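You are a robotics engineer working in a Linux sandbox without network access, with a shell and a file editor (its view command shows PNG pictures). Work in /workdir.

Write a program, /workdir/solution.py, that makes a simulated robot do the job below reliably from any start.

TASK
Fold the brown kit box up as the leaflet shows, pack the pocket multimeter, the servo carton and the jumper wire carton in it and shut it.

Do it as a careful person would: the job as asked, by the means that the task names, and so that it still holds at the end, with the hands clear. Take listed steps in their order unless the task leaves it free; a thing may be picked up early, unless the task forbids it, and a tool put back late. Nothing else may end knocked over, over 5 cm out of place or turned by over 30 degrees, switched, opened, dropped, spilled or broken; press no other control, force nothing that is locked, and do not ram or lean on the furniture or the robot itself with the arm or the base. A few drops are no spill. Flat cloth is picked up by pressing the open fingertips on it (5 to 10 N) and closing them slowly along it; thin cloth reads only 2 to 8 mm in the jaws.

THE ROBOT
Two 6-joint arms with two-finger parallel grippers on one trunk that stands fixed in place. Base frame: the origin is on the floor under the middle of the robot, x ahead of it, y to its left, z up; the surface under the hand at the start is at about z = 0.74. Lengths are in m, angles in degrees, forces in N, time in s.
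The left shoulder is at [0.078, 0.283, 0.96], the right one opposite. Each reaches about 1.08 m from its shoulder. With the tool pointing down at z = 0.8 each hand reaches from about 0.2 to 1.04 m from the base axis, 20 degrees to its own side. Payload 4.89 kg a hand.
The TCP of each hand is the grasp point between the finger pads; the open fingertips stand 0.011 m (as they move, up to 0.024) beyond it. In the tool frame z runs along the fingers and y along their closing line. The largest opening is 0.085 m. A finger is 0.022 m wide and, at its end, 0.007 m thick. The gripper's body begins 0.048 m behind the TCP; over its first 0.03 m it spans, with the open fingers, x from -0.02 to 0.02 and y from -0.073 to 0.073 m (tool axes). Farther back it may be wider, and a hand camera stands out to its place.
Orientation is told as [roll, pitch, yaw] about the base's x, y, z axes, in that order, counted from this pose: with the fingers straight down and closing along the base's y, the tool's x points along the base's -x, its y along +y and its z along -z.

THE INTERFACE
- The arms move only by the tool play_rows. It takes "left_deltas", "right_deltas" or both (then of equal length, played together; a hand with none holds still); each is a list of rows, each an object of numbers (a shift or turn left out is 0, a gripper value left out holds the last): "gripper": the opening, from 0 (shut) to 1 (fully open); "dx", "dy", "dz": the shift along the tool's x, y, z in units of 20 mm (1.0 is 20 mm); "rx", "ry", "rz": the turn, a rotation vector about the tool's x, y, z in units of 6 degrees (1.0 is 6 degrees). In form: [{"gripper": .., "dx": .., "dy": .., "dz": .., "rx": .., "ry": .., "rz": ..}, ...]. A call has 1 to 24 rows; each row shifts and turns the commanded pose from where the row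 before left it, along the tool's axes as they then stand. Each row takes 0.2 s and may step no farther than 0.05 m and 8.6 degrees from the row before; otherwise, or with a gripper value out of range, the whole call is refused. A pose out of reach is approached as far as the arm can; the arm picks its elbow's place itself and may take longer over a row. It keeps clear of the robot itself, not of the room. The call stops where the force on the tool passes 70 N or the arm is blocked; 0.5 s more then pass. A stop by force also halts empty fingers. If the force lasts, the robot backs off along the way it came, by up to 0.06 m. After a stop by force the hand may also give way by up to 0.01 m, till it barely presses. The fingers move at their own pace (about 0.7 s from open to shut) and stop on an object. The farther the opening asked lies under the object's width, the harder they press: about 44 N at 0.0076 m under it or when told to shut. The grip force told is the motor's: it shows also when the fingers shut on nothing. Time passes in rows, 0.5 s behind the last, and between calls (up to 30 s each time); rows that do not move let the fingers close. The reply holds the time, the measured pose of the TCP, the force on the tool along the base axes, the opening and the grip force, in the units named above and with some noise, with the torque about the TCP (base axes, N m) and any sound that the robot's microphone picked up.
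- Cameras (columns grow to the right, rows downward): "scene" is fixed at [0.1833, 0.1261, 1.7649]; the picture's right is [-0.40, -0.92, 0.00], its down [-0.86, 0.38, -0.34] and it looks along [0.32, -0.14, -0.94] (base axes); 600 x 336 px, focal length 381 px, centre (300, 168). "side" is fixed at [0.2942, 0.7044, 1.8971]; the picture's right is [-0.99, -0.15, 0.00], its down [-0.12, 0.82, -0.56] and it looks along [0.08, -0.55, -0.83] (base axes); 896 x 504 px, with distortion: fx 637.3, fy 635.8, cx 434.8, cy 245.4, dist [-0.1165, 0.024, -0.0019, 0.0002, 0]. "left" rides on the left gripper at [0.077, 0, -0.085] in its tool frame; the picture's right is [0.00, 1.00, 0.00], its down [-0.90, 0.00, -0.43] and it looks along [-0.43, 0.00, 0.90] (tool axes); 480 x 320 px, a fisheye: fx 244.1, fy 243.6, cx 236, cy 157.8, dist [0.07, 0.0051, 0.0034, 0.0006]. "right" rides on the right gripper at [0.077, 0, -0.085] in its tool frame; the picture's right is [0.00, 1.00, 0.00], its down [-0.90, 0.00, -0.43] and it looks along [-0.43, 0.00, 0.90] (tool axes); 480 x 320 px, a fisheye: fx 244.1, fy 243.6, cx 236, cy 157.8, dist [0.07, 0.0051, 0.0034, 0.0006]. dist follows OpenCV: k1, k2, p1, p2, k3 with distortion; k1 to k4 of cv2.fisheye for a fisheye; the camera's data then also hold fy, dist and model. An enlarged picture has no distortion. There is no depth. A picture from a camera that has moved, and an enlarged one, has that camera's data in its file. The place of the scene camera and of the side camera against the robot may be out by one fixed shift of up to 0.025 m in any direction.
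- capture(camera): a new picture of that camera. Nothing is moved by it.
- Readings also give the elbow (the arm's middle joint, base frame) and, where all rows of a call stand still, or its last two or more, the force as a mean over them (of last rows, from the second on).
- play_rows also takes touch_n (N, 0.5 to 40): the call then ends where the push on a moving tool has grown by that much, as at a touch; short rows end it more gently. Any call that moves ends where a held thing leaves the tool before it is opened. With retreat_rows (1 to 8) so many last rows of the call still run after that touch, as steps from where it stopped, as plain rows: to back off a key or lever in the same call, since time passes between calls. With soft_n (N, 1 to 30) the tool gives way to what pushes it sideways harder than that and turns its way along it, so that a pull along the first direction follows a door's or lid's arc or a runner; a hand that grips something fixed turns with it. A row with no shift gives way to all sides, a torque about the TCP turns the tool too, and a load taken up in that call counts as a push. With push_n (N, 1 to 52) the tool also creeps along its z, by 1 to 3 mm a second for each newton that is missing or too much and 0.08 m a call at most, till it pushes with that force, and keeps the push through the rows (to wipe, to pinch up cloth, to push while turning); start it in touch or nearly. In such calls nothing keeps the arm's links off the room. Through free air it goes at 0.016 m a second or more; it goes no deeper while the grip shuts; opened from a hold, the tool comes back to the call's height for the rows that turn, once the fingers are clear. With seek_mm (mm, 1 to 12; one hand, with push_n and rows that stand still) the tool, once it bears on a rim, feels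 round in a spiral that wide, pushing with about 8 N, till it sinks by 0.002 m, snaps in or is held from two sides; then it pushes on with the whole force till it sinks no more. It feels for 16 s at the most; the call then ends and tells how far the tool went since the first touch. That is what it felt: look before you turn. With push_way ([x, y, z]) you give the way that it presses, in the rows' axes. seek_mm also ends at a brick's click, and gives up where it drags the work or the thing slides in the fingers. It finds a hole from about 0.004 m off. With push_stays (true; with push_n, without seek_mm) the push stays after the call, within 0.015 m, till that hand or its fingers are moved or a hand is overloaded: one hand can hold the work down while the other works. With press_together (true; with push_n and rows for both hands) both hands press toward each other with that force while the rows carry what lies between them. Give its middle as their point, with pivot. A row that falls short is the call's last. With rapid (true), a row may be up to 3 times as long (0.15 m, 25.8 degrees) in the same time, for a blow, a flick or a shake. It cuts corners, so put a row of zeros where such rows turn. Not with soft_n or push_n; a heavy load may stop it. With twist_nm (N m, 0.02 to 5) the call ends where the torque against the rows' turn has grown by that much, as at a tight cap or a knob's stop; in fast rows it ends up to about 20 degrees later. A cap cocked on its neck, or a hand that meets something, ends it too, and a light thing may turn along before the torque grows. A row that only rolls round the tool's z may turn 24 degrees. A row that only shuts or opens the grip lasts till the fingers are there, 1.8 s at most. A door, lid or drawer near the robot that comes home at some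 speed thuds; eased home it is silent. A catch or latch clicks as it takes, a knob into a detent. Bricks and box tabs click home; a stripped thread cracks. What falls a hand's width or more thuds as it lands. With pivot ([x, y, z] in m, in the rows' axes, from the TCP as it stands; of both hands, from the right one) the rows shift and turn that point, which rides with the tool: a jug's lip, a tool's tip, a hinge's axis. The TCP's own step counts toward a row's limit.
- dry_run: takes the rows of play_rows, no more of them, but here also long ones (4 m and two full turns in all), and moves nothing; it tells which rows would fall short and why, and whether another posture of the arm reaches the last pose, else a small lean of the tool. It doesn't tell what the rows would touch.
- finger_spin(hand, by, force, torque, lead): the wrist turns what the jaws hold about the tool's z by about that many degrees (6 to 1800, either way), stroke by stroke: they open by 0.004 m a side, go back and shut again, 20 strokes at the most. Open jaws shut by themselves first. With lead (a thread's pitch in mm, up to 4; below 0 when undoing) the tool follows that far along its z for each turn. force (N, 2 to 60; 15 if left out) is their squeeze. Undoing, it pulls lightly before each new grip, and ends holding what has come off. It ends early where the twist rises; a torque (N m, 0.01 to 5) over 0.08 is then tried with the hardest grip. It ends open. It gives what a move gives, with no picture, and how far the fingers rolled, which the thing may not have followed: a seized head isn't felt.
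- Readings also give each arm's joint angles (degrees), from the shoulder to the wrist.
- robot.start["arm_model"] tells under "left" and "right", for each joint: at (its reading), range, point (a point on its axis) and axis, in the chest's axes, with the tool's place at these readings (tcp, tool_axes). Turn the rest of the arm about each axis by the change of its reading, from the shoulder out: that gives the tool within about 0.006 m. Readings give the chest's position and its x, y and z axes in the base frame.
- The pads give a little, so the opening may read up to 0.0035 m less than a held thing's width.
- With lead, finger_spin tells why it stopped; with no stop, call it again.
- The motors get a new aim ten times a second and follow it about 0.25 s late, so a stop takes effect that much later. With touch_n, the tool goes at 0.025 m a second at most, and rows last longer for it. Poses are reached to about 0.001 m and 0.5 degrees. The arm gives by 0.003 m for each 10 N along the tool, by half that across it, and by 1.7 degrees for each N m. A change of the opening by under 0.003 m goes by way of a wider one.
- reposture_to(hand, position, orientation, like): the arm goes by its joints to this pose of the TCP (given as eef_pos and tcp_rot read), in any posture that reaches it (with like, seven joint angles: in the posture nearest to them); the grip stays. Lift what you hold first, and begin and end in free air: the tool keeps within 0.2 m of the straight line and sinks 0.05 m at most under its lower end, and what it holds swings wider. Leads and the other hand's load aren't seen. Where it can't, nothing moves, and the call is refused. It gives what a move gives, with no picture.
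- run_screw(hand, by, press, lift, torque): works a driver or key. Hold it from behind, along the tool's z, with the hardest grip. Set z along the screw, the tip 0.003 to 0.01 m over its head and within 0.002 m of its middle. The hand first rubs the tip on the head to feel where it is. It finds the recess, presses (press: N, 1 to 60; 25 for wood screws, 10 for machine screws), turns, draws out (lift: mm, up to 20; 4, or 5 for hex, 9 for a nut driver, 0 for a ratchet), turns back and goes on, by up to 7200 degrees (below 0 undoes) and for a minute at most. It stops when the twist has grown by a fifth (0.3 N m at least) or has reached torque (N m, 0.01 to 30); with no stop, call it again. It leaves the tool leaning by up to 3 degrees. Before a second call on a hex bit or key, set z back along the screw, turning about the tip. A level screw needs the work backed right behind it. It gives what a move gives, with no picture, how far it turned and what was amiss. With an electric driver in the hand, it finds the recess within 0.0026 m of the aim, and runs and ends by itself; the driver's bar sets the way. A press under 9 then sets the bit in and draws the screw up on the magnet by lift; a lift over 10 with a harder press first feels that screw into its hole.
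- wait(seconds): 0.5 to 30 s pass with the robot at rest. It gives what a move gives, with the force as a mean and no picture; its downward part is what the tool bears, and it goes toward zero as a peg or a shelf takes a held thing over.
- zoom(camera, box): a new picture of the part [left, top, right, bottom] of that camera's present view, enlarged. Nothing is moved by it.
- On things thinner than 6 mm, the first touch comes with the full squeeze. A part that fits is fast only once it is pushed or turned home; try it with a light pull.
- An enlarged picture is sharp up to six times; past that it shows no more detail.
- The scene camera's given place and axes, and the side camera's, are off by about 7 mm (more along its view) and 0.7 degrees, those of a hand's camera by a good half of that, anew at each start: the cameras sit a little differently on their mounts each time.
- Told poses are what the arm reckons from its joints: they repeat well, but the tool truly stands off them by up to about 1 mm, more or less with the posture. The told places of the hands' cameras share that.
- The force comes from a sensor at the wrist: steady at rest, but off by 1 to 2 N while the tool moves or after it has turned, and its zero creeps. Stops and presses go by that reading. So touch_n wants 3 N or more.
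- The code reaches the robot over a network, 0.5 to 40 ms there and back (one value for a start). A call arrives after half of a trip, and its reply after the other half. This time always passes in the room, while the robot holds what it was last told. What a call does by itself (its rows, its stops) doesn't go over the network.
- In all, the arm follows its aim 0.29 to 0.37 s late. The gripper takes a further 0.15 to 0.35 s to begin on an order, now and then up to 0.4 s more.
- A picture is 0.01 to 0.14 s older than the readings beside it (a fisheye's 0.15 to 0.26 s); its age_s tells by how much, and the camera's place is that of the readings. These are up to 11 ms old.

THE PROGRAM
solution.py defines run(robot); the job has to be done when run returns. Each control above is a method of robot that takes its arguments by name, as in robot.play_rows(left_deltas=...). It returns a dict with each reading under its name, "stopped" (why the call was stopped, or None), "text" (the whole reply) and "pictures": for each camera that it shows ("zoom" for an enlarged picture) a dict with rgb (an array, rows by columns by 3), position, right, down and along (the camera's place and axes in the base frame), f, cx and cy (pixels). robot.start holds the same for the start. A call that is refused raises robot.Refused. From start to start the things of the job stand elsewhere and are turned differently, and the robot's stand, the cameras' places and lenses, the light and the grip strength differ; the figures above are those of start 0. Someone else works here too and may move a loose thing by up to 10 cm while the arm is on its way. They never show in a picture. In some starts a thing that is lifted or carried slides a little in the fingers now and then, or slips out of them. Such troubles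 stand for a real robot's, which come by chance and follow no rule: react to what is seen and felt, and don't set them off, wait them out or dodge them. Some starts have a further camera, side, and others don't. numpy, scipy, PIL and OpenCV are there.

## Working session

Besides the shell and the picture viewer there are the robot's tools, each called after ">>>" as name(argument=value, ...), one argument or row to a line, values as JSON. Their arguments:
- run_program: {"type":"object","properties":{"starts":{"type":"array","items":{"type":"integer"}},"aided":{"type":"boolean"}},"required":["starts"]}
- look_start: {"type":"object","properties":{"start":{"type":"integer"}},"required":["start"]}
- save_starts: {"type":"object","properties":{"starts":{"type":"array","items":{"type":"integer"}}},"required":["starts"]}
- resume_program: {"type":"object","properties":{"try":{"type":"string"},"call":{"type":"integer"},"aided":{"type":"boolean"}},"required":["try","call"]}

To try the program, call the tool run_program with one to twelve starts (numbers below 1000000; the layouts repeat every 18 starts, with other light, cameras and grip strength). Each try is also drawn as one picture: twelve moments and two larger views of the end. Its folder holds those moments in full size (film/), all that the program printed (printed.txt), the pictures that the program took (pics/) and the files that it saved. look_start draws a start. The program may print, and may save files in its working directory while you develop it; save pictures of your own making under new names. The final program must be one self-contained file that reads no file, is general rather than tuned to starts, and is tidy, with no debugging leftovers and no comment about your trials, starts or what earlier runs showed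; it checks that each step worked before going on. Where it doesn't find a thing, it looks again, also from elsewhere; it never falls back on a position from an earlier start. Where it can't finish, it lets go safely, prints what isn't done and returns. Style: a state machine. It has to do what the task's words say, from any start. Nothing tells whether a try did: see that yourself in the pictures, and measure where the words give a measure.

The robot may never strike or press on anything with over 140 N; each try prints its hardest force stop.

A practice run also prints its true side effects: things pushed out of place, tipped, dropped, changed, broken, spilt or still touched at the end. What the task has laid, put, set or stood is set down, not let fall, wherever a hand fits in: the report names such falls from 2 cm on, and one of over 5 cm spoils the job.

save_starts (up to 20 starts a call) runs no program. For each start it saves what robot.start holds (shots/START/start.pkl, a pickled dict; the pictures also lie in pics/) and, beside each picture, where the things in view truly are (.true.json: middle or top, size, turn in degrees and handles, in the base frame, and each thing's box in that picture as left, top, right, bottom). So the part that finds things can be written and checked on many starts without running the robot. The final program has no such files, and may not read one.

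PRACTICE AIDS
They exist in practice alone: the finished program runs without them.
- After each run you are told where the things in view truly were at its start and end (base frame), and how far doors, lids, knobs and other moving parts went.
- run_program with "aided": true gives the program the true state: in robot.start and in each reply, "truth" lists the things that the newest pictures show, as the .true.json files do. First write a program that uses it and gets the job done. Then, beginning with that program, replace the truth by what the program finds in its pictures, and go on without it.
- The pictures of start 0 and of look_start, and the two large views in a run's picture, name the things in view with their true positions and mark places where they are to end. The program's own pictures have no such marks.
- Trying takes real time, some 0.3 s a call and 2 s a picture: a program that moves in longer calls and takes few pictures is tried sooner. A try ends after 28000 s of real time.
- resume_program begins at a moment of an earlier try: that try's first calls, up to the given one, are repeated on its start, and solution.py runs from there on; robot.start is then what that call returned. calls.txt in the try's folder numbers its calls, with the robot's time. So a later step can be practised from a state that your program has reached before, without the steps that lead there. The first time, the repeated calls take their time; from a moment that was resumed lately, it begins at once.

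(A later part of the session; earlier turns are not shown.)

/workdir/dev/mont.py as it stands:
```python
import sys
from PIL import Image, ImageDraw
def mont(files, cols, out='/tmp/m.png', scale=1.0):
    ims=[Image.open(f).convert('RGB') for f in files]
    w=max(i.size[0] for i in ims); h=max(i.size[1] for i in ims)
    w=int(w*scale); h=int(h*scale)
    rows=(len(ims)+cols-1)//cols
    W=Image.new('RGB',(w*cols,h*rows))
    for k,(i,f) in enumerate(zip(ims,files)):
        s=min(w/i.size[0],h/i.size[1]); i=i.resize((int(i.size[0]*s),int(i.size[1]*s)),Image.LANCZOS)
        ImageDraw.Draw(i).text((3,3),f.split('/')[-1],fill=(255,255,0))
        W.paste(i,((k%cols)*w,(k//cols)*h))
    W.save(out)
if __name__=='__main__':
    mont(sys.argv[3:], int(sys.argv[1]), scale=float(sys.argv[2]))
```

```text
truly, parts that move: brown kit box left back ear turns from 90 (shut) to 0 (open) degrees: 0 at the start, -45.9 to 172 on the way, 89.4 at the end; brown kit box left lid wing turns from 90 (shut) to 0 (open) degrees: 0 at the start, 0 to 160.4 on the way, 94.6 at the end; brown kit box left side turns from 90 (shut) to 0 (open) degrees: 0 at the start, 0 to 151.1 on the way, 89.9 at the end; brown kit box inner wall turns from 90 (shut) to 0 (open) degrees: -0 at the start, -0 to 108.2 on the way, 90 at the end; brown kit box lid turns from 90 (shut) to 0 (open) degrees: 0 at the start, -1.7 to 91.9 on the way, 91.9 at the end; brown kit box back wall turns from 90 (shut) to 0 (open) degrees: -0 at the start, -0.3 to 90.5 on the way, 87.3 at the end; brown kit box wall top turns from 90 (shut) to 0 (open) degrees: -0 at the start, -0.1 to 98.7 on the way, 89.2 at the end; brown kit box right lid wing turns from 90 (shut) to 0 (open) degrees: 0 at the start, 0 to 159 on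 the way, 93.8 at the end
The box is folded, packed and shut.

start 117: the program ran to its end; ended at 620 s after 308 calls; force stops 0; side effects: none; picture: runs/075_start117/film.png
truly, at the start (base frame, m): brown kit box middle [0.517, -0.127, 0.741], turned 163.0 degrees; pocket multimeter middle [0.377, 0.155, 0.748], turned -139.0 degrees; brown kit box inside top [0.516, -0.128, 0.743], turned 163.0 degrees; servo carton middle [0.494, 0.126, 0.75], turned -8.0 degrees; jumper wire carton middle [0.611, 0.151, 0.748], turned -15.0 degrees; box leaflet middle [0.795, -0.19, 0.873], turned -90.0 degrees; brown kit box left side middle [0.637, -0.164, 0.741], turned to 0.0 degrees (shut 90.0, open 0.0); brown kit box left back ear middle [0.605, -0.265, 0.741], turned to 0.0 degrees (shut 90.0, open 0.0); yellow patch plug middle [0.5, 0.228, 0.746], turned -90.0 degrees; brown kit box back wall middle [0.485, -0.227, 0.741], turned to -0.0 degrees (shut 90.0, open 0.0); brown kit box left front ear middle [0.669, -0.062, 0.741], turned to -0.0 degrees (shut 90.0, open 0.0); yellow patch plug middle [0.5, 0.318, 0.746], turned -90.0 degrees; brown kit box left lid wing middle [0.564, -0.361, 0.741], turned to 0.0 degrees (shut 90.0, open 0.0); brown kit box front wall middle [0.549, -0.026, 0.741], turned to -0.0 degrees (shut 90.0, open 0.0); yellow patch lead middle [0.399, 0.273, 0.743]; brown kit box inner wall middle [0.565, 0.026, 0.741], turned to -0.0 degrees (shut 90.0, open 0.0)
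truly, at the end (base frame, m): brown kit box middle [0.488, -0.029, 0.741], turned 180.0 degrees; pocket multimeter middle [0.442, -0.052, 0.751], turned 179.0 degrees; brown kit box inside top [0.488, -0.031, 0.743], turned 180.0 degrees; servo carton middle [0.523, 0.007, 0.753], turned 0.0 degrees; jumper wire carton middle [0.529, -0.059, 0.751], turned 0.0 degrees; brown kit box wall top middle [0.489, 0.05, 0.79], turned to 89.3 degrees (shut 90.0, open 0.0); brown kit box right front ear middle [0.416, 0.05, 0.765], turned to 89.6 degrees (shut 90.0, open 0.0); brown kit box lid middle [0.488, -0.036, 0.79], turned to 91.9 degrees (shut 90.0, open 0.0); brown kit box right lid wing middle [0.393, -0.032, 0.772], turned to 95.2 degrees (shut 90.0, open 0.0); brown kit box lid flap middle [0.488, 0.041, 0.772], turned to 87.3 degrees (shut 90.0, open 0.0); brown kit box right side middle [0.386, -0.028, 0.766], turned to 90.1 degrees (shut 90.0, open 0.0); brown kit box inner wall middle [0.489, 0.046, 0.766], turned to 90.0 degrees (shut 90.0, open 0.0); brown kit box front wall middle [0.489, 0.053, 0.766], turned to 89.4 degrees (shut 90.0, open 0.0); brown kit box right back ear middle [0.413, -0.107, 0.765], turned to 89.4 degrees (shut 90.0, open 0.0); brown kit box left front ear middle [0.561, 0.049, 0.765], turned to 89.6 degrees (shut 90.0, open 0.0); brown kit box back wall middle [0.487, -0.112, 0.766], turned to 87.3 degrees (shut 90.0, open 0.0)
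truly, parts that move: brown kit box left side turns from 90 (shut) to 0 (open) degrees: 0 at the start, 0 to 154.8 on the way, 90.2 at the end; brown kit box left back ear turns from 90 (shut) to 0 (open) degrees: 0 at the start, -59 to 167.4 on the way, 89.4 at the end; brown kit box back wall turns from 90 (shut) to 0 (open) degrees: -0 at the start, -0.6 to 90.5 on the way, 87.3 at the end; brown kit box left front ear turns from 90 (shut) to 0 (open) degrees: -0 at the start, -59.1 to 164.5 on the way, 89.6 at the end; brown kit box left lid wing turns from 90 (shut) to 0 (open) degrees: 0 at the start, 0 to 161.1 on the way, 95.1 at the end; brown kit box front wall turns from 90 (shut) to 0 (open) degrees: -0 at the start, -0.1 to 90.5 on the way, 89.4 at the end; brown kit box inner wall turns from 90 (shut) to 0 (open) degrees: -0 at the start, -0 to 109.1 on the way, 90 at the end; brown kit box right lid wing turns from 90 (shut) to 0 (open) degrees: 0 at the start, 0 to 161.2 on the way, 95.2 at the end
The box is folded, packed and shut.

start 118: the program ran to its end; ended at 615 s after 301 calls; force stops 0; side effects: none; picture: runs/075_start118/film.png
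truly, at the start (base frame, m): brown kit box middle [0.393, -0.267, 0.741], turned 168.0 degrees; pocket multimeter middle [0.377, 0.057, 0.748], turned -162.0 degrees; brown kit box inside top [0.392, -0.269, 0.743], turned 168.0 degrees; servo carton middle [0.535, -0.007, 0.75], turned 76.0 degrees; jumper wire carton middle [0.472, 0.096, 0.748], turned -63.0 degrees; box leaflet middle [0.694, -0.237, 0.873], turned -90.0 degrees; brown kit box left back ear middle [0.492, -0.397, 0.741], turned to 0.0 degrees (shut 90.0, open 0.0); brown kit box left side middle [0.515, -0.294, 0.741], turned to 0.0 degrees (shut 90.0, open 0.0); yellow patch plug middle [0.4, 0.178, 0.746], turned -90.0 degrees; brown kit box left lid wing middle [0.46, -0.497, 0.741], turned to 0.0 degrees (shut 90.0, open 0.0); brown kit box left front ear middle [0.538, -0.189, 0.741], turned to -0.0 degrees (shut 90.0, open 0.0); brown kit box back wall middle [0.37, -0.371, 0.741], turned to -0.0 degrees (shut 90.0, open 0.0); yellow patch plug middle [0.4, 0.268, 0.746], turned -90.0 degrees; brown kit box inner wall middle [0.427, -0.111, 0.741], turned to -0.0 degrees (shut 90.0, open 0.0); brown kit box lid middle [0.348, -0.469, 0.741], turned to 0.0 degrees (shut 90.0, open 0.0); wiring chart middle [0.697, 0.435, 0.915], turned -90.0 degrees
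truly, at the end (base frame, m): brown kit box middle [0.41, -0.169, 0.741], turned 180.0 degrees; pocket multimeter middle [0.364, -0.191, 0.751], turned 180.0 degrees; brown kit box inside top [0.41, -0.171, 0.743], turned 180.0 degrees; servo carton middle [0.446, -0.129, 0.753], turned 0.0 degrees; jumper wire carton middle [0.452, -0.2, 0.751], turned 0.0 degrees; brown kit box wall top middle [0.41, -0.09, 0.79], turned to 87.4 degrees (shut 90.0, open 0.0); brown kit box right front ear middle [0.337, -0.09, 0.766], turned to 89.6 degrees (shut 90.0, open 0.0); brown kit box lid middle [0.409, -0.176, 0.791], turned to 91.9 degrees (shut 90.0, open 0.0); brown kit box right lid wing middle [0.314, -0.172, 0.772], turned to 94.0 degrees (shut 90.0, open 0.0); brown kit box lid flap middle [0.41, -0.099, 0.772], turned to 87.6 degrees (shut 90.0, open 0.0); brown kit box right side middle [0.308, -0.168, 0.766], turned to 89.3 degrees (shut 90.0, open 0.0); brown kit box inner wall middle [0.41, -0.094, 0.766], turned to 91.7 degrees (shut 90.0, open 0.0); brown kit box front wall middle [0.41, -0.087, 0.766], turned to 89.4 degrees (shut 90.0, open 0.0); brown kit box right back ear middle [0.334, -0.247, 0.766], turned to 89.4 degrees (shut 90.0, open 0.0); brown kit box left front ear middle [0.482, -0.091, 0.765], turned to 89.6 degrees (shut 90.0, open 0.0); brown kit box back wall middle [0.409, -0.252, 0.766], turned to 87.3 degrees (shut 90.0, open 0.0)
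truly, parts that move: brown kit box left back ear turns from 90 (shut) to 0 (open) degrees: 0 at the start, -44.8 to 170.3 on the way, 89.4 at the end; brown kit box left side turns from 90 (shut) to 0 (open) degrees: 0 at the start, 0 to 150.8 on the way, 90.2 at the end; brown kit box left lid wing turns from 90 (shut) to 0 (open) degrees: 0 at the start, 0 to 159.3 on the way, 94.1 at the end; brown kit box left front ear turns from 90 (shut) to 0 (open) degrees: -0 at the start, -44.8 to 166.5 on the way, 89.6 at the end; brown kit box back wall turns from 90 (shut) to 0 (open) degrees: -0 at the start, -1.3 to 90.5 on the way, 87.3 at the end; brown kit box inner wall turns from 90 (shut) to 0 (open) degrees: -0 at the start, -0 to 108.5 on the way, 91.7 at the end; brown kit box lid turns from 90 (shut) to 0 (open) degrees: 0 at the start, -1.8 to 91.9 on the way, 91.9 at the end; brown kit box front wall turns from 90 (shut) to 0 (open) degrees: -0 at the start, -0.1 to 91.6 on the way, 89.4 at the end
The box is folded, packed and shut.

start 119: the program ran to its end; ended at 613 s after 294 calls; force stops 0; side effects: none; picture: runs/075_start119/film.png
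truly, at the start (base frame, m): brown kit box middle [0.472, -0.124, 0.741], turned 177.0 degrees; pocket multimeter middle [0.374, 0.138, 0.748], turned 147.0 degrees; brown kit box inside top [0.471, -0.126, 0.743], turned 177.0 degrees; servo carton middle [0.528, 0.122, 0.75], turned 112.0 degrees; jumper wire carton middle [0.658, 0.142, 0.748], turned 7.0 degrees; brown kit box left back ear middle [0.591, -0.236, 0.741], turned to 0.0 degrees (shut 90.0, open 0.0); brown kit box back wall middle [0.466, -0.23, 0.741], turned to -0.0 degrees (shut 90.0, open 0.0); brown kit box left lid wing middle [0.575, -0.34, 0.741], turned to 0.0 degrees (shut 90.0, open 0.0); yellow patch plug middle [0.5, 0.278, 0.746], turned -90.0 degrees; brown kit box lid middle [0.46, -0.33, 0.741], turned to 0.0 degrees (shut 90.0, open 0.0); box leaflet middle [0.77, -0.169, 0.873], turned -86.0 degrees; brown kit box left side middle [0.597, -0.131, 0.741], turned to 0.0 degrees (shut 90.0, open 0.0); wiring chart middle [0.797, 0.535, 0.915], turned -90.0 degrees; yellow patch plug middle [0.5, 0.368, 0.746], turned -90.0 degrees; brown kit box lid flap middle [0.455, -0.426, 0.741], turned to 0.0 degrees (shut 90.0, open 0.0); brown kit box right back ear middle [0.34, -0.222, 0.741], turned to 0.0 degrees (shut 90.0, open 0.0)
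truly, at the end (base frame, m): brown kit box middle [0.478, -0.041, 0.741], turned 179.0 degrees; pocket multimeter middle [0.433, -0.064, 0.751], turned 179.0 degrees; brown kit box inside top [0.478, -0.043, 0.743], turned 179.0 degrees; servo carton middle [0.514, -0.002, 0.753], turned -1.0 degrees; jumper wire carton middle [0.517, -0.071, 0.751], turned 0.0 degrees; brown kit box wall top middle [0.479, 0.038, 0.79], turned to 88.2 degrees (shut 90.0, open 0.0); brown kit box right front ear middle [0.406, 0.038, 0.766], turned to 89.6 degrees (shut 90.0, open 0.0); brown kit box lid middle [0.478, -0.048, 0.79], turned to 91.9 degrees (shut 90.0, open 0.0); brown kit box right lid wing middle [0.382, -0.044, 0.772], turned to 94.3 degrees (shut 90.0, open 0.0); brown kit box lid flap middle [0.479, 0.029, 0.772], turned to 87.6 degrees (shut 90.0, open 0.0); brown kit box right side middle [0.376, -0.04, 0.766], turned to 89.9 degrees (shut 90.0, open 0.0); brown kit box inner wall middle [0.479, 0.034, 0.766], turned to 91.0 degrees (shut 90.0, open 0.0); brown kit box front wall middle [0.479, 0.041, 0.766], turned to 89.4 degrees (shut 90.0, open 0.0); brown kit box right back ear middle [0.403, -0.119, 0.765], turned to 89.4 degrees (shut 90.0, open 0.0); brown kit box left front ear middle [0.551, 0.037, 0.766], turned to 89.6 degrees (shut 90.0, open 0.0); brown kit box back wall middle [0.477, -0.124, 0.766], turned to 87.3 degrees (shut 90.0, open 0.0)
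truly, parts that move: brown kit box left back ear turns from 90 (shut) to 0 (open) degrees: 0 at the start, -47.9 to 170.7 on the way, 89.4 at the end; brown kit box back wall turns from 90 (shut) to 0 (open) degrees: -0 at the start, -1 to 90.5 on the way, 87.3 at the end; brown kit box left lid wing turns from 90 (shut) to 0 (open) degrees: 0 at the start, 0 to 160.2 on the way, 94.8 at the end; brown kit box lid turns from 90 (shut) to 0 (open) degrees: 0 at the start, -1.8 to 92 on the way, 91.9 at the end; brown kit box left side turns from 90 (shut) to 0 (open) degrees: 0 at the start, 0 to 151.6 on the way, 89.2 at the end; brown kit box lid flap turns from 90 (shut) to 0 (open) degrees: 0 at the start, 0 to 114.9 on the way, 87.6 at the end; brown kit box right back ear turns from 90 (shut) to 0 (open) degrees: 0 at the start, -52 to 172 on the way, 89.4 at the end; brown kit box right lid wing turns from 90 (shut) to 0 (open) degrees: 0 at the start, 0 to 159.2 on the way, 94.3 at the end
The box is folded, packed and shut.

start 120: the program ran to its end; ended at 619 s after 309 calls; force stops 0; side effects: none; picture: runs/075_start120/film.png
truly, at the start (base frame, m): brown kit box middle [0.407, -0.177, 0.741], turned 156.0 degrees; pocket multimeter middle [0.524, 0.15, 0.748], turned -77.0 degrees; brown kit box inside top [0.406, -0.178, 0.743], turned 156.0 degrees; servo carton middle [0.34, 0.07, 0.75], turned 100.0 degrees; jumper wire carton middle [0.542, 0.041, 0.748], turned 3.0 degrees; yellow patch plug middle [0.45, 0.228, 0.746], turned -90.0 degrees; brown kit box inner wall middle [0.472, -0.03, 0.741], turned to -0.0 degrees (shut 90.0, open 0.0); brown kit box wall top middle [0.461, -0.055, 0.741], turned to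 -0.0 degrees (shut 90.0, open 0.0); box leaflet middle [0.717, -0.174, 0.873], turned -92.0 degrees; yellow patch plug middle [0.45, 0.318, 0.746], turned -90.0 degrees; brown kit box front wall middle [0.45, -0.08, 0.741], turned to -0.0 degrees (shut 90.0, open 0.0); brown kit box left back ear middle [0.478, -0.324, 0.741], turned to 0.0 degrees (shut 90.0, open 0.0); yellow patch lead middle [0.349, 0.273, 0.743]; brown kit box left front ear middle [0.565, -0.13, 0.741], turned to -0.0 degrees (shut 90.0, open 0.0); blue patch plug middle [0.45, 0.373, 0.746], turned -90.0 degrees; brown kit box right front ear middle [0.336, -0.027, 0.741], turned to -0.0 degrees (shut 90.0, open 0.0)
truly, at the end (base frame, m): brown kit box middle [0.428, -0.106, 0.741], turned 180.0 degrees; pocket multimeter middle [0.383, -0.129, 0.751], turned 179.0 degrees; brown kit box inside top [0.428, -0.108, 0.743], turned 180.0 degrees; servo carton middle [0.465, -0.067, 0.753], turned -1.0 degrees; jumper wire carton middle [0.471, -0.136, 0.751], turned -1.0 degrees; brown kit box wall top middle [0.428, -0.028, 0.79], turned to 90.3 degrees (shut 90.0, open 0.0); brown kit box right front ear middle [0.356, -0.027, 0.766], turned to 89.6 degrees (shut 90.0, open 0.0); brown kit box lid middle [0.427, -0.114, 0.79], turned to 92.0 degrees (shut 90.0, open 0.0); brown kit box right lid wing middle [0.332, -0.109, 0.772], turned to 93.9 degrees (shut 90.0, open 0.0); brown kit box lid flap middle [0.428, -0.036, 0.771], turned to 86.2 degrees (shut 90.0, open 0.0); brown kit box right side middle [0.326, -0.105, 0.766], turned to 89.9 degrees (shut 90.0, open 0.0); brown kit box inner wall middle [0.428, -0.031, 0.766], turned to 90.2 degrees (shut 90.0, open 0.0); brown kit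 box front wall middle [0.428, -0.025, 0.766], turned to 89.4 degrees (shut 90.0, open 0.0); brown kit box right back ear middle [0.352, -0.184, 0.765], turned to 89.4 degrees (shut 90.0, open 0.0); brown kit box left front ear middle [0.501, -0.029, 0.766], turned to 89.6 degrees (shut 90.0, open 0.0); brown kit box back wall middle [0.427, -0.189, 0.766], turned to 87.3 degrees (shut 90.0, open 0.0)
truly, parts that move: brown kit box inner wall turns from 90 (shut) to 0 (open) degrees: -0 at the start, -0 to 109.1 on the way, 90.2 at the end; brown kit box wall top turns from 90 (shut) to 0 (open) degrees: -0 at the start, -0.1 to 98.5 on the way, 90.3 at the end; brown kit box front wall turns from 90 (shut) to 0 (open) degrees: -0 at the start, -0.1 to 90.5 on the way, 89.4 at the end; brown kit box left back ear turns from 90 (shut) to 0 (open) degrees: 0 at the start, -49.8 to 172 on the way, 89.4 at the end; brown kit box left front ear turns from 90 (shut) to 0 (open) degrees: -0 at the start, -49.8 to 167.1 on the way, 89.6 at the end; brown kit box right front ear turns from 90 (shut) to 0 (open) degrees: -0 at the start, -52.8 to 163.5 on the way, 89.6 at the end; brown kit box left side turns from 90 (shut) to 0 (open) degrees: 0 at the start, 0 to 152.1 on the way, 89.2 at the end; brown kit box left lid wing turns from 90 (shut) to 0 (open) degrees: 0 at the start, 0 to 158.7 on the way, 93.5 at the end
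The box is folded, packed and shut.

start 121: the program ran to its end; ended at 618 s after 310 calls; force stops 0; side effects: none; picture: runs/075_start121/film.png
truly, at the start (base frame, m): brown kit box middle [0.51, -0.166, 0.741], turned 170.0 degrees; pocket multimeter middle [0.378, 0.19, 0.748], turned -130.0 degrees; brown kit box inside top [0.51, -0.167, 0.743], turned 170.0 degrees; servo carton middle [0.505, 0.122, 0.75], turned 179.0 degrees; jumper wire carton middle [0.723, 0.144, 0.748], turned -111.0 degrees; brown kit box back wall middle [0.491, -0.27, 0.741], turned to -0.0 degrees (shut 90.0, open 0.0); brown kit box left side middle [0.634, -0.188, 0.741], turned to 0.0 degrees (shut 90.0, open 0.0); brown kit box front wall middle [0.529, -0.061, 0.741], turned to -0.0 degrees (shut 90.0, open 0.0); brown kit box left back ear middle [0.614, -0.292, 0.741], turned to 0.0 degrees (shut 90.0, open 0.0); brown kit box wall top middle [0.534, -0.035, 0.741], turned to -0.0 degrees (shut 90.0, open 0.0); box leaflet middle [0.781, -0.162, 0.873], turned -93.0 degrees; brown kit box right side middle [0.386, -0.143, 0.741], turned to 0.0 degrees (shut 90.0, open 0.0); brown kit box left front ear middle [0.653, -0.082, 0.741], turned to -0.0 degrees (shut 90.0, open 0.0); brown kit box inner wall middle [0.539, -0.008, 0.741], turned to -0.0 degrees (shut 90.0, open 0.0); brown kit box right back ear middle [0.368, -0.246, 0.741], turned to 0.0 degrees (shut 90.0, open 0.0); wiring chart middle [0.797, 0.535, 0.915], turned -90.0 degrees
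truly, at the end (base frame, m): brown kit box middle [0.488, -0.03, 0.741], turned 180.0 degrees; pocket multimeter middle [0.444, -0.053, 0.751], turned 179.0 degrees; brown kit box inside top [0.488, -0.032, 0.743], turned 180.0 degrees; servo carton middle [0.526, 0.01, 0.753], turned 180.0 degrees; jumper wire carton middle [0.528, -0.061, 0.751], turned 0.0 degrees; brown kit box wall top middle [0.488, 0.048, 0.79], turned to 88.7 degrees (shut 90.0, open 0.0); brown kit box right front ear middle [0.416, 0.048, 0.765], turned to 89.6 degrees (shut 90.0, open 0.0); brown kit box lid middle [0.488, -0.037, 0.791], turned to 91.9 degrees (shut 90.0, open 0.0); brown kit box right lid wing middle [0.393, -0.034, 0.772], turned to 94.1 degrees (shut 90.0, open 0.0); brown kit box lid flap middle [0.488, 0.04, 0.772], turned to 87.6 degrees (shut 90.0, open 0.0); brown kit box right side middle [0.387, -0.03, 0.766], turned to 90.2 degrees (shut 90.0, open 0.0); brown kit box inner wall middle [0.488, 0.045, 0.766], turned to 90.5 degrees (shut 90.0, open 0.0); brown kit box front wall middle [0.488, 0.052, 0.766], turned to 89.4 degrees (shut 90.0, open 0.0); brown kit box right back ear middle [0.414, -0.108, 0.765], turned to 89.4 degrees (shut 90.0, open 0.0); brown kit box left front ear middle [0.561, 0.048, 0.766], turned to 89.6 degrees (shut 90.0, open 0.0); brown kit box back wall middle [0.488, -0.113, 0.766], turned to 87.3 degrees (shut 90.0, open 0.0)
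truly, parts that move: brown kit box back wall turns from 90 (shut) to 0 (open) degrees: -0 at the start, -1.3 to 90.5 on the way, 87.3 at the end; brown kit box left side turns from 90 (shut) to 0 (open) degrees: 0 at the start, 0 to 150.2 on the way, 89.8 at the end; brown kit box front wall turns from 90 (shut) to 0 (open) degrees: -0 at the start, -0.1 to 91.7 on the way, 89.4 at the end; brown kit box left back ear turns from 90 (shut) to 0 (open) degrees: 0 at the start, -42.7 to 168.2 on the way, 89.4 at the end; brown kit box wall top turns from 90 (shut) to 0 (open) degrees: -0 at the start, -0.1 to 97 on the way, 88.7 at the end; brown kit box right side turns from 90 (shut) to 0 (open) degrees: 0 at the start, 0 to 152.1 on the way, 90.2 at the end; brown kit box left front ear turns from 90 (shut) to 0 (open) degrees: -0 at the start, -42.7 to 165.9 on the way, 89.6 at the end; brown kit box inner wall turns from 90 (shut) to 0 (open) degrees: -0 at the start, -0 to 108.5 on the way, 90.5 at the end
The box is folded, packed and shut.

start 122: the program ran to its end; ended at 645 s after 325 calls; force stops 0; side effects: none; picture: runs/075_start122/film.png
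truly, at the start (base frame, m): brown kit box middle [0.347, -0.115, 0.741], turned 178.0 degrees; pocket multimeter middle [0.289, 0.16, 0.748], turned 20.0 degrees; brown kit box inside top [0.347, -0.117, 0.743], turned 178.0 degrees; servo carton middle [0.466, 0.079, 0.75], turned -32.0 degrees; jumper wire carton middle [0.449, 0.172, 0.748], turned 17.0 degrees; box leaflet middle [0.658, -0.251, 0.873], turned -95.0 degrees; wiring chart middle [0.697, 0.485, 0.915], turned -90.0 degrees; brown kit box left back ear middle [0.468, -0.225, 0.741], turned to 0.0 degrees (shut 90.0, open 0.0); brown kit box left side middle [0.472, -0.12, 0.741], turned to 0.0 degrees (shut 90.0, open 0.0); yellow patch plug middle [0.4, 0.318, 0.746], turned -90.0 degrees; blue patch plug middle [0.4, 0.373, 0.746], turned -90.0 degrees; yellow patch plug middle [0.4, 0.228, 0.746], turned -90.0 degrees; brown kit box left lid wing middle [0.454, -0.329, 0.741], turned to 0.0 degrees (shut 90.0, open 0.0); brown kit box left front ear middle [0.476, -0.013, 0.742], turned to 0.0 degrees (shut 90.0, open 0.0); blue patch plug middle [0.4, 0.463, 0.746], turned -90.0 degrees; brown kit box back wall middle [0.343, -0.221, 0.741], turned to -0.0 degrees (shut 90.0, open 0.0)
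truly, at the end (base frame, m): brown kit box middle [0.362, -0.037, 0.741], turned 180.0 degrees; pocket multimeter middle [0.317, -0.062, 0.751], turned 0.0 degrees; brown kit box inside top [0.362, -0.039, 0.743], turned 180.0 degrees; servo carton middle [0.398, 0.0, 0.753], turned 0.0 degrees; jumper wire carton middle [0.402, -0.068, 0.751], turned 0.0 degrees; brown kit box wall top middle [0.362, 0.041, 0.79], turned to 89.4 degrees (shut 90.0, open 0.0); brown kit box right front ear middle [0.29, 0.042, 0.766], turned to 89.6 degrees (shut 90.0, open 0.0); brown kit box lid middle [0.361, -0.044, 0.79], turned to 92.0 degrees (shut 90.0, open 0.0); brown kit box right lid wing middle [0.266, -0.041, 0.772], turned to 93.8 degrees (shut 90.0, open 0.0); brown kit box lid flap middle [0.362, 0.033, 0.772], turned to 87.3 degrees (shut 90.0, open 0.0); brown kit box right side middle [0.26, -0.037, 0.766], turned to 89.9 degrees (shut 90.0, open 0.0); brown kit box inner wall middle [0.362, 0.038, 0.766], turned to 90.0 degrees (shut 90.0, open 0.0); brown kit box front wall middle [0.362, 0.045, 0.766], turned to 89.4 degrees (shut 90.0, open 0.0); brown kit box right back ear middle [0.287, -0.115, 0.766], turned to 89.4 degrees (shut 90.0, open 0.0); brown kit box left front ear middle [0.434, 0.041, 0.766], turned to 89.6 degrees (shut 90.0, open 0.0); brown kit box back wall middle [0.361, -0.12, 0.766], turned to 87.3 degrees (shut 90.0, open 0.0)
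truly, parts that move: brown kit box left back ear turns from 90 (shut) to 0 (open) degrees: 0 at the start, -57.1 to 170.5 on the way, 89.4 at the end; brown kit box left side turns from 90 (shut) to 0 (open) degrees: 0 at the start, 0 to 154.2 on the way, 89.9 at the end; brown kit box left lid wing turns from 90 (shut) to 0 (open) degrees: 0 at the start, 0 to 159.3 on the way, 94.1 at the end; brown kit box left front ear turns from 90 (shut) to 0 (open) degrees: 0 at the start, -57.2 to 167.7 on the way, 89.6 at the end; brown kit box back wall turns from 90 (shut) to 0 (open) degrees: -0 at the start, -1.3 to 90.5 on the way, 87.3 at the end; brown kit box lid turns from 90 (shut) to 0 (open) degrees: 0 at the start, -1.9 to 92 on the way, 92 at the end; brown kit box inner wall turns from 90 (shut) to 0 (open) degrees: -0 at the start, -0 to 107.8 on the way, 90 at the end; brown kit box wall top turns from 90 (shut) to 0 (open) degrees: -0 at the start, -0.1 to 98.5 on the way, 89.4 at the end
pick: the jumper wire carton is not between the fingers
The box is folded, packed and shut.

start 123: the program ran to its end; ended at 598 s after 301 calls; force stops 0; side effects: none; picture: runs/075_start123/film.png
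truly, at the start (base frame, m): brown kit box middle [0.492, -0.223, 0.741], turned -179.0 degrees; pocket multimeter middle [0.377, 0.08, 0.748], turned -177.0 degrees; brown kit box inside top [0.492, -0.224, 0.743], turned -179.0 degrees; servo carton middle [0.453, 0.068, 0.75], turned 74.0 degrees; jumper wire carton middle [0.639, 0.026, 0.748], turned 166.0 degrees; brown kit box left back ear middle [0.619, -0.325, 0.741], turned to 0.0 degrees (shut 90.0, open 0.0); brown kit box left lid wing middle [0.612, -0.429, 0.741], turned to 0.0 degrees (shut 90.0, open 0.0); brown kit box back wall middle [0.494, -0.328, 0.741], turned to -0.0 degrees (shut 90.0, open 0.0); brown kit box lid middle [0.496, -0.429, 0.741], turned to 0.0 degrees (shut 90.0, open 0.0); box leaflet middle [0.8, -0.245, 0.873], turned -91.0 degrees; brown kit box left side middle [0.617, -0.22, 0.741], turned to 0.0 degrees (shut 90.0, open 0.0); brown kit box lid flap middle [0.498, -0.525, 0.741], turned to 0.0 degrees (shut 90.0, open 0.0); yellow patch plug middle [0.499, 0.178, 0.746], turned -90.0 degrees; brown kit box right lid wing middle [0.381, -0.434, 0.741], turned to 0.0 degrees (shut 90.0, open 0.0); brown kit box right back ear middle [0.369, -0.331, 0.741], turned to 0.0 degrees (shut 90.0, open 0.0); yellow patch plug middle [0.499, 0.268, 0.746], turned -90.0 degrees
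truly, at the end (base frame, m): brown kit box middle [0.487, -0.099, 0.741], turned 179.0 degrees; pocket multimeter middle [0.442, -0.122, 0.751], turned 179.0 degrees; brown kit box inside top [0.487, -0.101, 0.743], turned 179.0 degrees; servo carton middle [0.523, -0.063, 0.753], turned 0.0 degrees; jumper wire carton middle [0.528, -0.13, 0.751], turned 180.0 degrees; brown kit box wall top middle [0.488, -0.021, 0.79], turned to 88.6 degrees (shut 90.0, open 0.0); brown kit box right front ear middle [0.415, -0.02, 0.766], turned to 89.6 degrees (shut 90.0, open 0.0); brown kit box lid middle [0.487, -0.106, 0.791], turned to 91.8 degrees (shut 90.0, open 0.0); brown kit box right lid wing middle [0.391, -0.102, 0.772], turned to 93.9 degrees (shut 90.0, open 0.0); brown kit box lid flap middle [0.488, -0.029, 0.772], turned to 87.6 degrees (shut 90.0, open 0.0); brown kit box right side middle [0.385, -0.098, 0.766], turned to 89.1 degrees (shut 90.0, open 0.0); brown kit box inner wall middle [0.488, -0.025, 0.766], turned to 90.6 degrees (shut 90.0, open 0.0); brown kit box front wall middle [0.488, -0.017, 0.766], turned to 89.4 degrees (shut 90.0, open 0.0); brown kit box right back ear middle [0.411, -0.177, 0.766], turned to 89.4 degrees (shut 90.0, open 0.0); brown kit box left front ear middle [0.56, -0.021, 0.765], turned to 89.6 degrees (shut 90.0, open 0.0); brown kit box back wall middle [0.486, -0.182, 0.766], turned to 87.3 degrees (shut 90.0, open 0.0)
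truly, parts that move: brown kit box left back ear turns from 90 (shut) to 0 (open) degrees: 0 at the start, -45.1 to 172 on the way, 89.4 at the end; brown kit box left lid wing turns from 90 (shut) to 0 (open) degrees: 0 at the start, 0 to 157.9 on the way, 93.3 at the end; brown kit box back wall turns from 90 (shut) to 0 (open) degrees: -0 at the start, -0.1 to 90.5 on the way, 87.3 at the end; brown kit box lid turns from 90 (shut) to 0 (open) degrees: 0 at the start, -1.7 to 91.8 on the way, 91.8 at the end; brown kit box left side turns from 90 (shut) to 0 (open) degrees: 0 at the start, 0 to 150.8 on the way, 90.2 at the end; brown kit box lid flap turns from 90 (shut) to 0 (open) degrees: 0 at the start, 0 to 113 on the way, 87.6 at the end; brown kit box right lid wing turns from 90 (shut) to 0 (open) degrees: 0 at the start, 0 to 158.9 on the way, 93.9 at the end; brown kit box right back ear turns from 90 (shut) to 0 (open) degrees: 0 at the start, -51.3 to 170.8 on the way, 89.4 at the end
The box is folded, packed and shut.

start 124: the program ran to its end; ended at 614 s after 302 calls; force stops 0; side effects: none; picture: runs/075_start124/film.png
truly, at the start (base frame, m): brown kit box middle [0.413, -0.193, 0.741], turned 169.0 degrees; pocket multimeter middle [0.412, 0.142, 0.748], turned -180.0 degrees; brown kit box inside top [0.412, -0.195, 0.743], turned 169.0 degrees; servo carton middle [0.428, 0.055, 0.75], turned -173.0 degrees; jumper wire carton middle [0.535, 0.124, 0.748], turned -118.0 degrees; brown kit box left back ear middle [0.515, -0.321, 0.741], turned to 0.0 degrees (shut 90.0, open 0.0); brown kit box left side middle [0.536, -0.218, 0.741], turned to 0.0 degrees (shut 90.0, open 0.0); brown kit box left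 lid wing middle [0.485, -0.421, 0.741], turned to 0.0 degrees (shut 90.0, open 0.0); brown kit box back wall middle [0.392, -0.297, 0.741], turned to -0.0 degrees (shut 90.0, open 0.0); brown kit box lid middle [0.372, -0.395, 0.741], turned to 0.0 degrees (shut 90.0, open 0.0); brown kit box left front ear middle [0.557, -0.113, 0.741], turned to -0.0 degrees (shut 90.0, open 0.0); yellow patch plug middle [0.449, 0.228, 0.746], turned -90.0 degrees; box leaflet middle [0.72, -0.1, 0.873], turned -92.0 degrees; brown kit box front wall middle [0.434, -0.089, 0.741], turned to -0.0 degrees (shut 90.0, open 0.0); yellow patch plug middle [0.449, 0.318, 0.746], turned -90.0 degrees; brown kit box lid flap middle [0.353, -0.49, 0.741], turned to 0.0 degrees (shut 90.0, open 0.0)
truly, at the end (base frame, m): brown kit box middle [0.43, -0.058, 0.741], turned 180.0 degrees; brown kit box inside top [0.43, -0.06, 0.743], turned 180.0 degrees; servo carton middle [0.466, -0.021, 0.753], turned 180.0 degrees; jumper wire carton middle [0.47, -0.088, 0.751], turned -1.0 degrees; brown kit box wall top middle [0.431, 0.02, 0.79], turned to 88.8 degrees (shut 90.0, open 0.0); brown kit box right front ear middle [0.358, 0.021, 0.766], turned to 89.6 degrees (shut 90.0, open 0.0); brown kit box lid middle [0.43, -0.065, 0.79], turned to 91.9 degrees (shut 90.0, open 0.0); brown kit box right lid wing middle [0.334, -0.061, 0.772], turned to 94.6 degrees (shut 90.0, open 0.0); brown kit box lid flap middle [0.43, 0.012, 0.772], turned to 87.5 degrees (shut 90.0, open 0.0); brown kit box right side middle [0.328, -0.057, 0.766], turned to 89.2 degrees (shut 90.0, open 0.0); brown kit box inner wall middle [0.43, 0.017, 0.766], turned to 90.4 degrees (shut 90.0, open 0.0); brown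 kit box front wall middle [0.431, 0.024, 0.766], turned to 89.4 degrees (shut 90.0, open 0.0); brown kit box right back ear middle [0.354, -0.136, 0.766], turned to 89.4 degrees (shut 90.0, open 0.0); brown kit box left front ear middle [0.503, 0.02, 0.766], turned to 89.6 degrees (shut 90.0, open 0.0); brown kit box back wall middle [0.429, -0.141, 0.766], turned to 87.3 degrees (shut 90.0, open 0.0); brown kit box left lid wing middle [0.525, -0.063, 0.772], turned to 95.0 degrees (shut 90.0, open 0.0)
truly, parts that move: brown kit box left back ear turns from 90 (shut) to 0 (open) degrees: 0 at the start, -52.4 to 171.3 on the way, 89.4 at the end; brown kit box left side turns from 90 (shut) to 0 (open) degrees: 0 at the start, 0 to 152.8 on the way, 89.9 at the end; brown kit box left lid wing turns from 90 (shut) to 0 (open) degrees: 0 at the start, 0 to 160.9 on the way, 95 at the end; brown kit box back wall turns from 90 (shut) to 0 (open) degrees: -0 at the start, -1.1 to 90.5 on the way, 87.3 at the end; brown kit box lid turns from 90 (shut) to 0 (open) degrees: 0 at the start, -1.8 to 92 on the way, 91.9 at the end; brown kit box left front ear turns from 90 (shut) to 0 (open) degrees: -0 at the start, -52.4 to 165.9 on the way, 89.6 at the end; brown kit box front wall turns from 90 (shut) to 0 (open) degrees: -0 at the start, -0.1 to 90.5 on the way, 89.4 at the end; brown kit box lid flap turns from 90 (shut) to 0 (open) degrees: 0 at the start, 0 to 114.7 on the way, 87.5 at the end
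The box is folded, packed and shut.

start 125: the program ran to its end; ended at 627 s after 301 calls; force stops 0; side effects: none; picture: runs/075_start125/film.png
truly, at the start (base frame, m): brown kit box middle [0.456, -0.155, 0.741], turned 175.0 degrees; pocket multimeter middle [0.342, 0.15, 0.748], turned -134.0 degrees; brown kit box inside top [0.455, -0.156, 0.743], turned 175.0 degrees; servo carton middle [0.476, 0.164, 0.75], turned 120.0 degrees; jumper wire carton middle [0.598, 0.186, 0.748], turned -172.0 degrees; wiring chart middle [0.747, 0.535, 0.915], turned -90.0 degrees; brown kit box left back ear middle [0.571, -0.271, 0.741], turned to 0.0 degrees (shut 90.0, open 0.0); brown kit box left lid wing middle [0.551, -0.374, 0.741], turned to 0.0 degrees (shut 90.0, open 0.0); brown kit box left side middle [0.581, -0.166, 0.741], turned to 0.0 degrees (shut 90.0, open 0.0); box leaflet middle [0.744, -0.091, 0.873], turned -89.0 degrees; brown kit box back wall middle [0.446, -0.26, 0.741], turned to -0.0 degrees (shut 90.0, open 0.0); brown kit box lid middle [0.436, -0.36, 0.741], turned to 0.0 degrees (shut 90.0, open 0.0); brown kit box lid flap middle [0.427, -0.456, 0.741], turned to 0.0 degrees (shut 90.0, open 0.0); yellow patch plug middle [0.45, 0.368, 0.746], turned -90.0 degrees; blue patch plug middle [0.45, 0.423, 0.746], turned -90.0 degrees; yellow patch plug middle [0.45, 0.278, 0.746], turned -90.0 degrees
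truly, at the end (base frame, m): brown kit box middle [0.457, -0.031, 0.741], turned 180.0 degrees; pocket multimeter middle [0.413, -0.055, 0.751], turned 180.0 degrees; brown kit box inside top [0.457, -0.032, 0.743], turned 180.0 degrees; servo carton middle [0.494, 0.009, 0.753], turned 0.0 degrees; jumper wire carton middle [0.499, -0.061, 0.751], turned 180.0 degrees; brown kit box wall top middle [0.457, 0.048, 0.79], turned to 88.1 degrees (shut 90.0, open 0.0); brown kit box right front ear middle [0.385, 0.048, 0.766], turned to 89.6 degrees (shut 90.0, open 0.0); brown kit box lid middle [0.457, -0.038, 0.79], turned to 91.9 degrees (shut 90.0, open 0.0); brown kit box right lid wing middle [0.362, -0.034, 0.772], turned to 95.0 degrees (shut 90.0, open 0.0); brown kit box lid flap middle [0.457, 0.04, 0.772], turned to 87.6 degrees (shut 90.0, open 0.0); brown kit box right side middle [0.355, -0.03, 0.766], turned to 89.1 degrees (shut 90.0, open 0.0); brown kit box inner wall middle [0.457, 0.044, 0.766], turned to 91.1 degrees (shut 90.0, open 0.0); brown kit box front wall middle [0.457, 0.051, 0.766], turned to 89.4 degrees (shut 90.0, open 0.0); brown kit box right back ear middle [0.382, -0.109, 0.766], turned to 89.4 degrees (shut 90.0, open 0.0); brown kit box left front ear middle [0.53, 0.048, 0.766], turned to 89.6 degrees (shut 90.0, open 0.0); brown kit box back wall middle [0.457, -0.113, 0.766], turned to 87.3 degrees (shut 90.0, open 0.0)
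truly, parts that move: brown kit box left back ear turns from 90 (shut) to 0 (open) degrees: 0 at the start, -50.6 to 169.7 on the way, 89.4 at the end; brown kit box left lid wing turns from 90 (shut) to 0 (open) degrees: 0 at the start, 0 to 158.4 on the way, 93.6 at the end; brown kit box left side turns from 90 (shut) to 0 (open) degrees: 0 at the start, 0 to 152.3 on the way, 89.9 at the end; brown kit box back wall turns from 90 (shut) to 0 (open) degrees: -0 at the start, -0.8 to 90.5 on the way, 87.3 at the end; brown kit box lid turns from 90 (shut) to 0 (open) degrees: 0 at the start, -2 to 91.9 on the way, 91.9 at the end; brown kit box lid flap turns from 90 (shut) to 0 (open) degrees: 0 at the start, 0 to 112.6 on the way, 87.6 at the end; brown kit box right back ear turns from 90 (shut) to 0 (open) degrees: 0 at the start, -56.6 to 172 on the way, 89.4 at the end; brown kit box right side turns from 90 (shut) to 0 (open) degrees: 0 at the start, 0 to 154 on the way, 89.1 at the end
The box is folded, packed and shut.
```

```bash
cd /workdir/dev; a=$(ls ../runs/075_start124/pics/*left.png | tail -2); b=$(ls ../runs/075_start122/pics/*left.png | tail -9 | head -7); python3 mont.py 3 0.85 $a $b; grep -n "left the tool\|stopped" ../runs/075_start122/calls.txt | tail -5 | cut -c1-200; tail -45 ../runs/075_start122/calls.txt | head -24 | cut -c1-120
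```

```text
281 563.6 s play_rows
282 567.1 s play_rows
283 568.1 s wait
284 568.1 s capture
285 569.7 s play_rows
286 570.7 s wait
287 570.7 s capture
288 572.2 s play_rows
289 574.0 s play_rows
290 576.1 s play_rows
291 577.4 s play_rows
292 579.3 s play_rows
293 580.3 s wait
294 580.3 s capture
295 582.4 s play_rows
296 583.4 s wait
297 583.4 s capture
298 585.1 s play_rows
299 588.6 s play_rows
300 590.7 s play_rows
301 592.1 s play_rows
302 595.2 s play_rows
303 596.2 s wait
304 596.2 s capture
```

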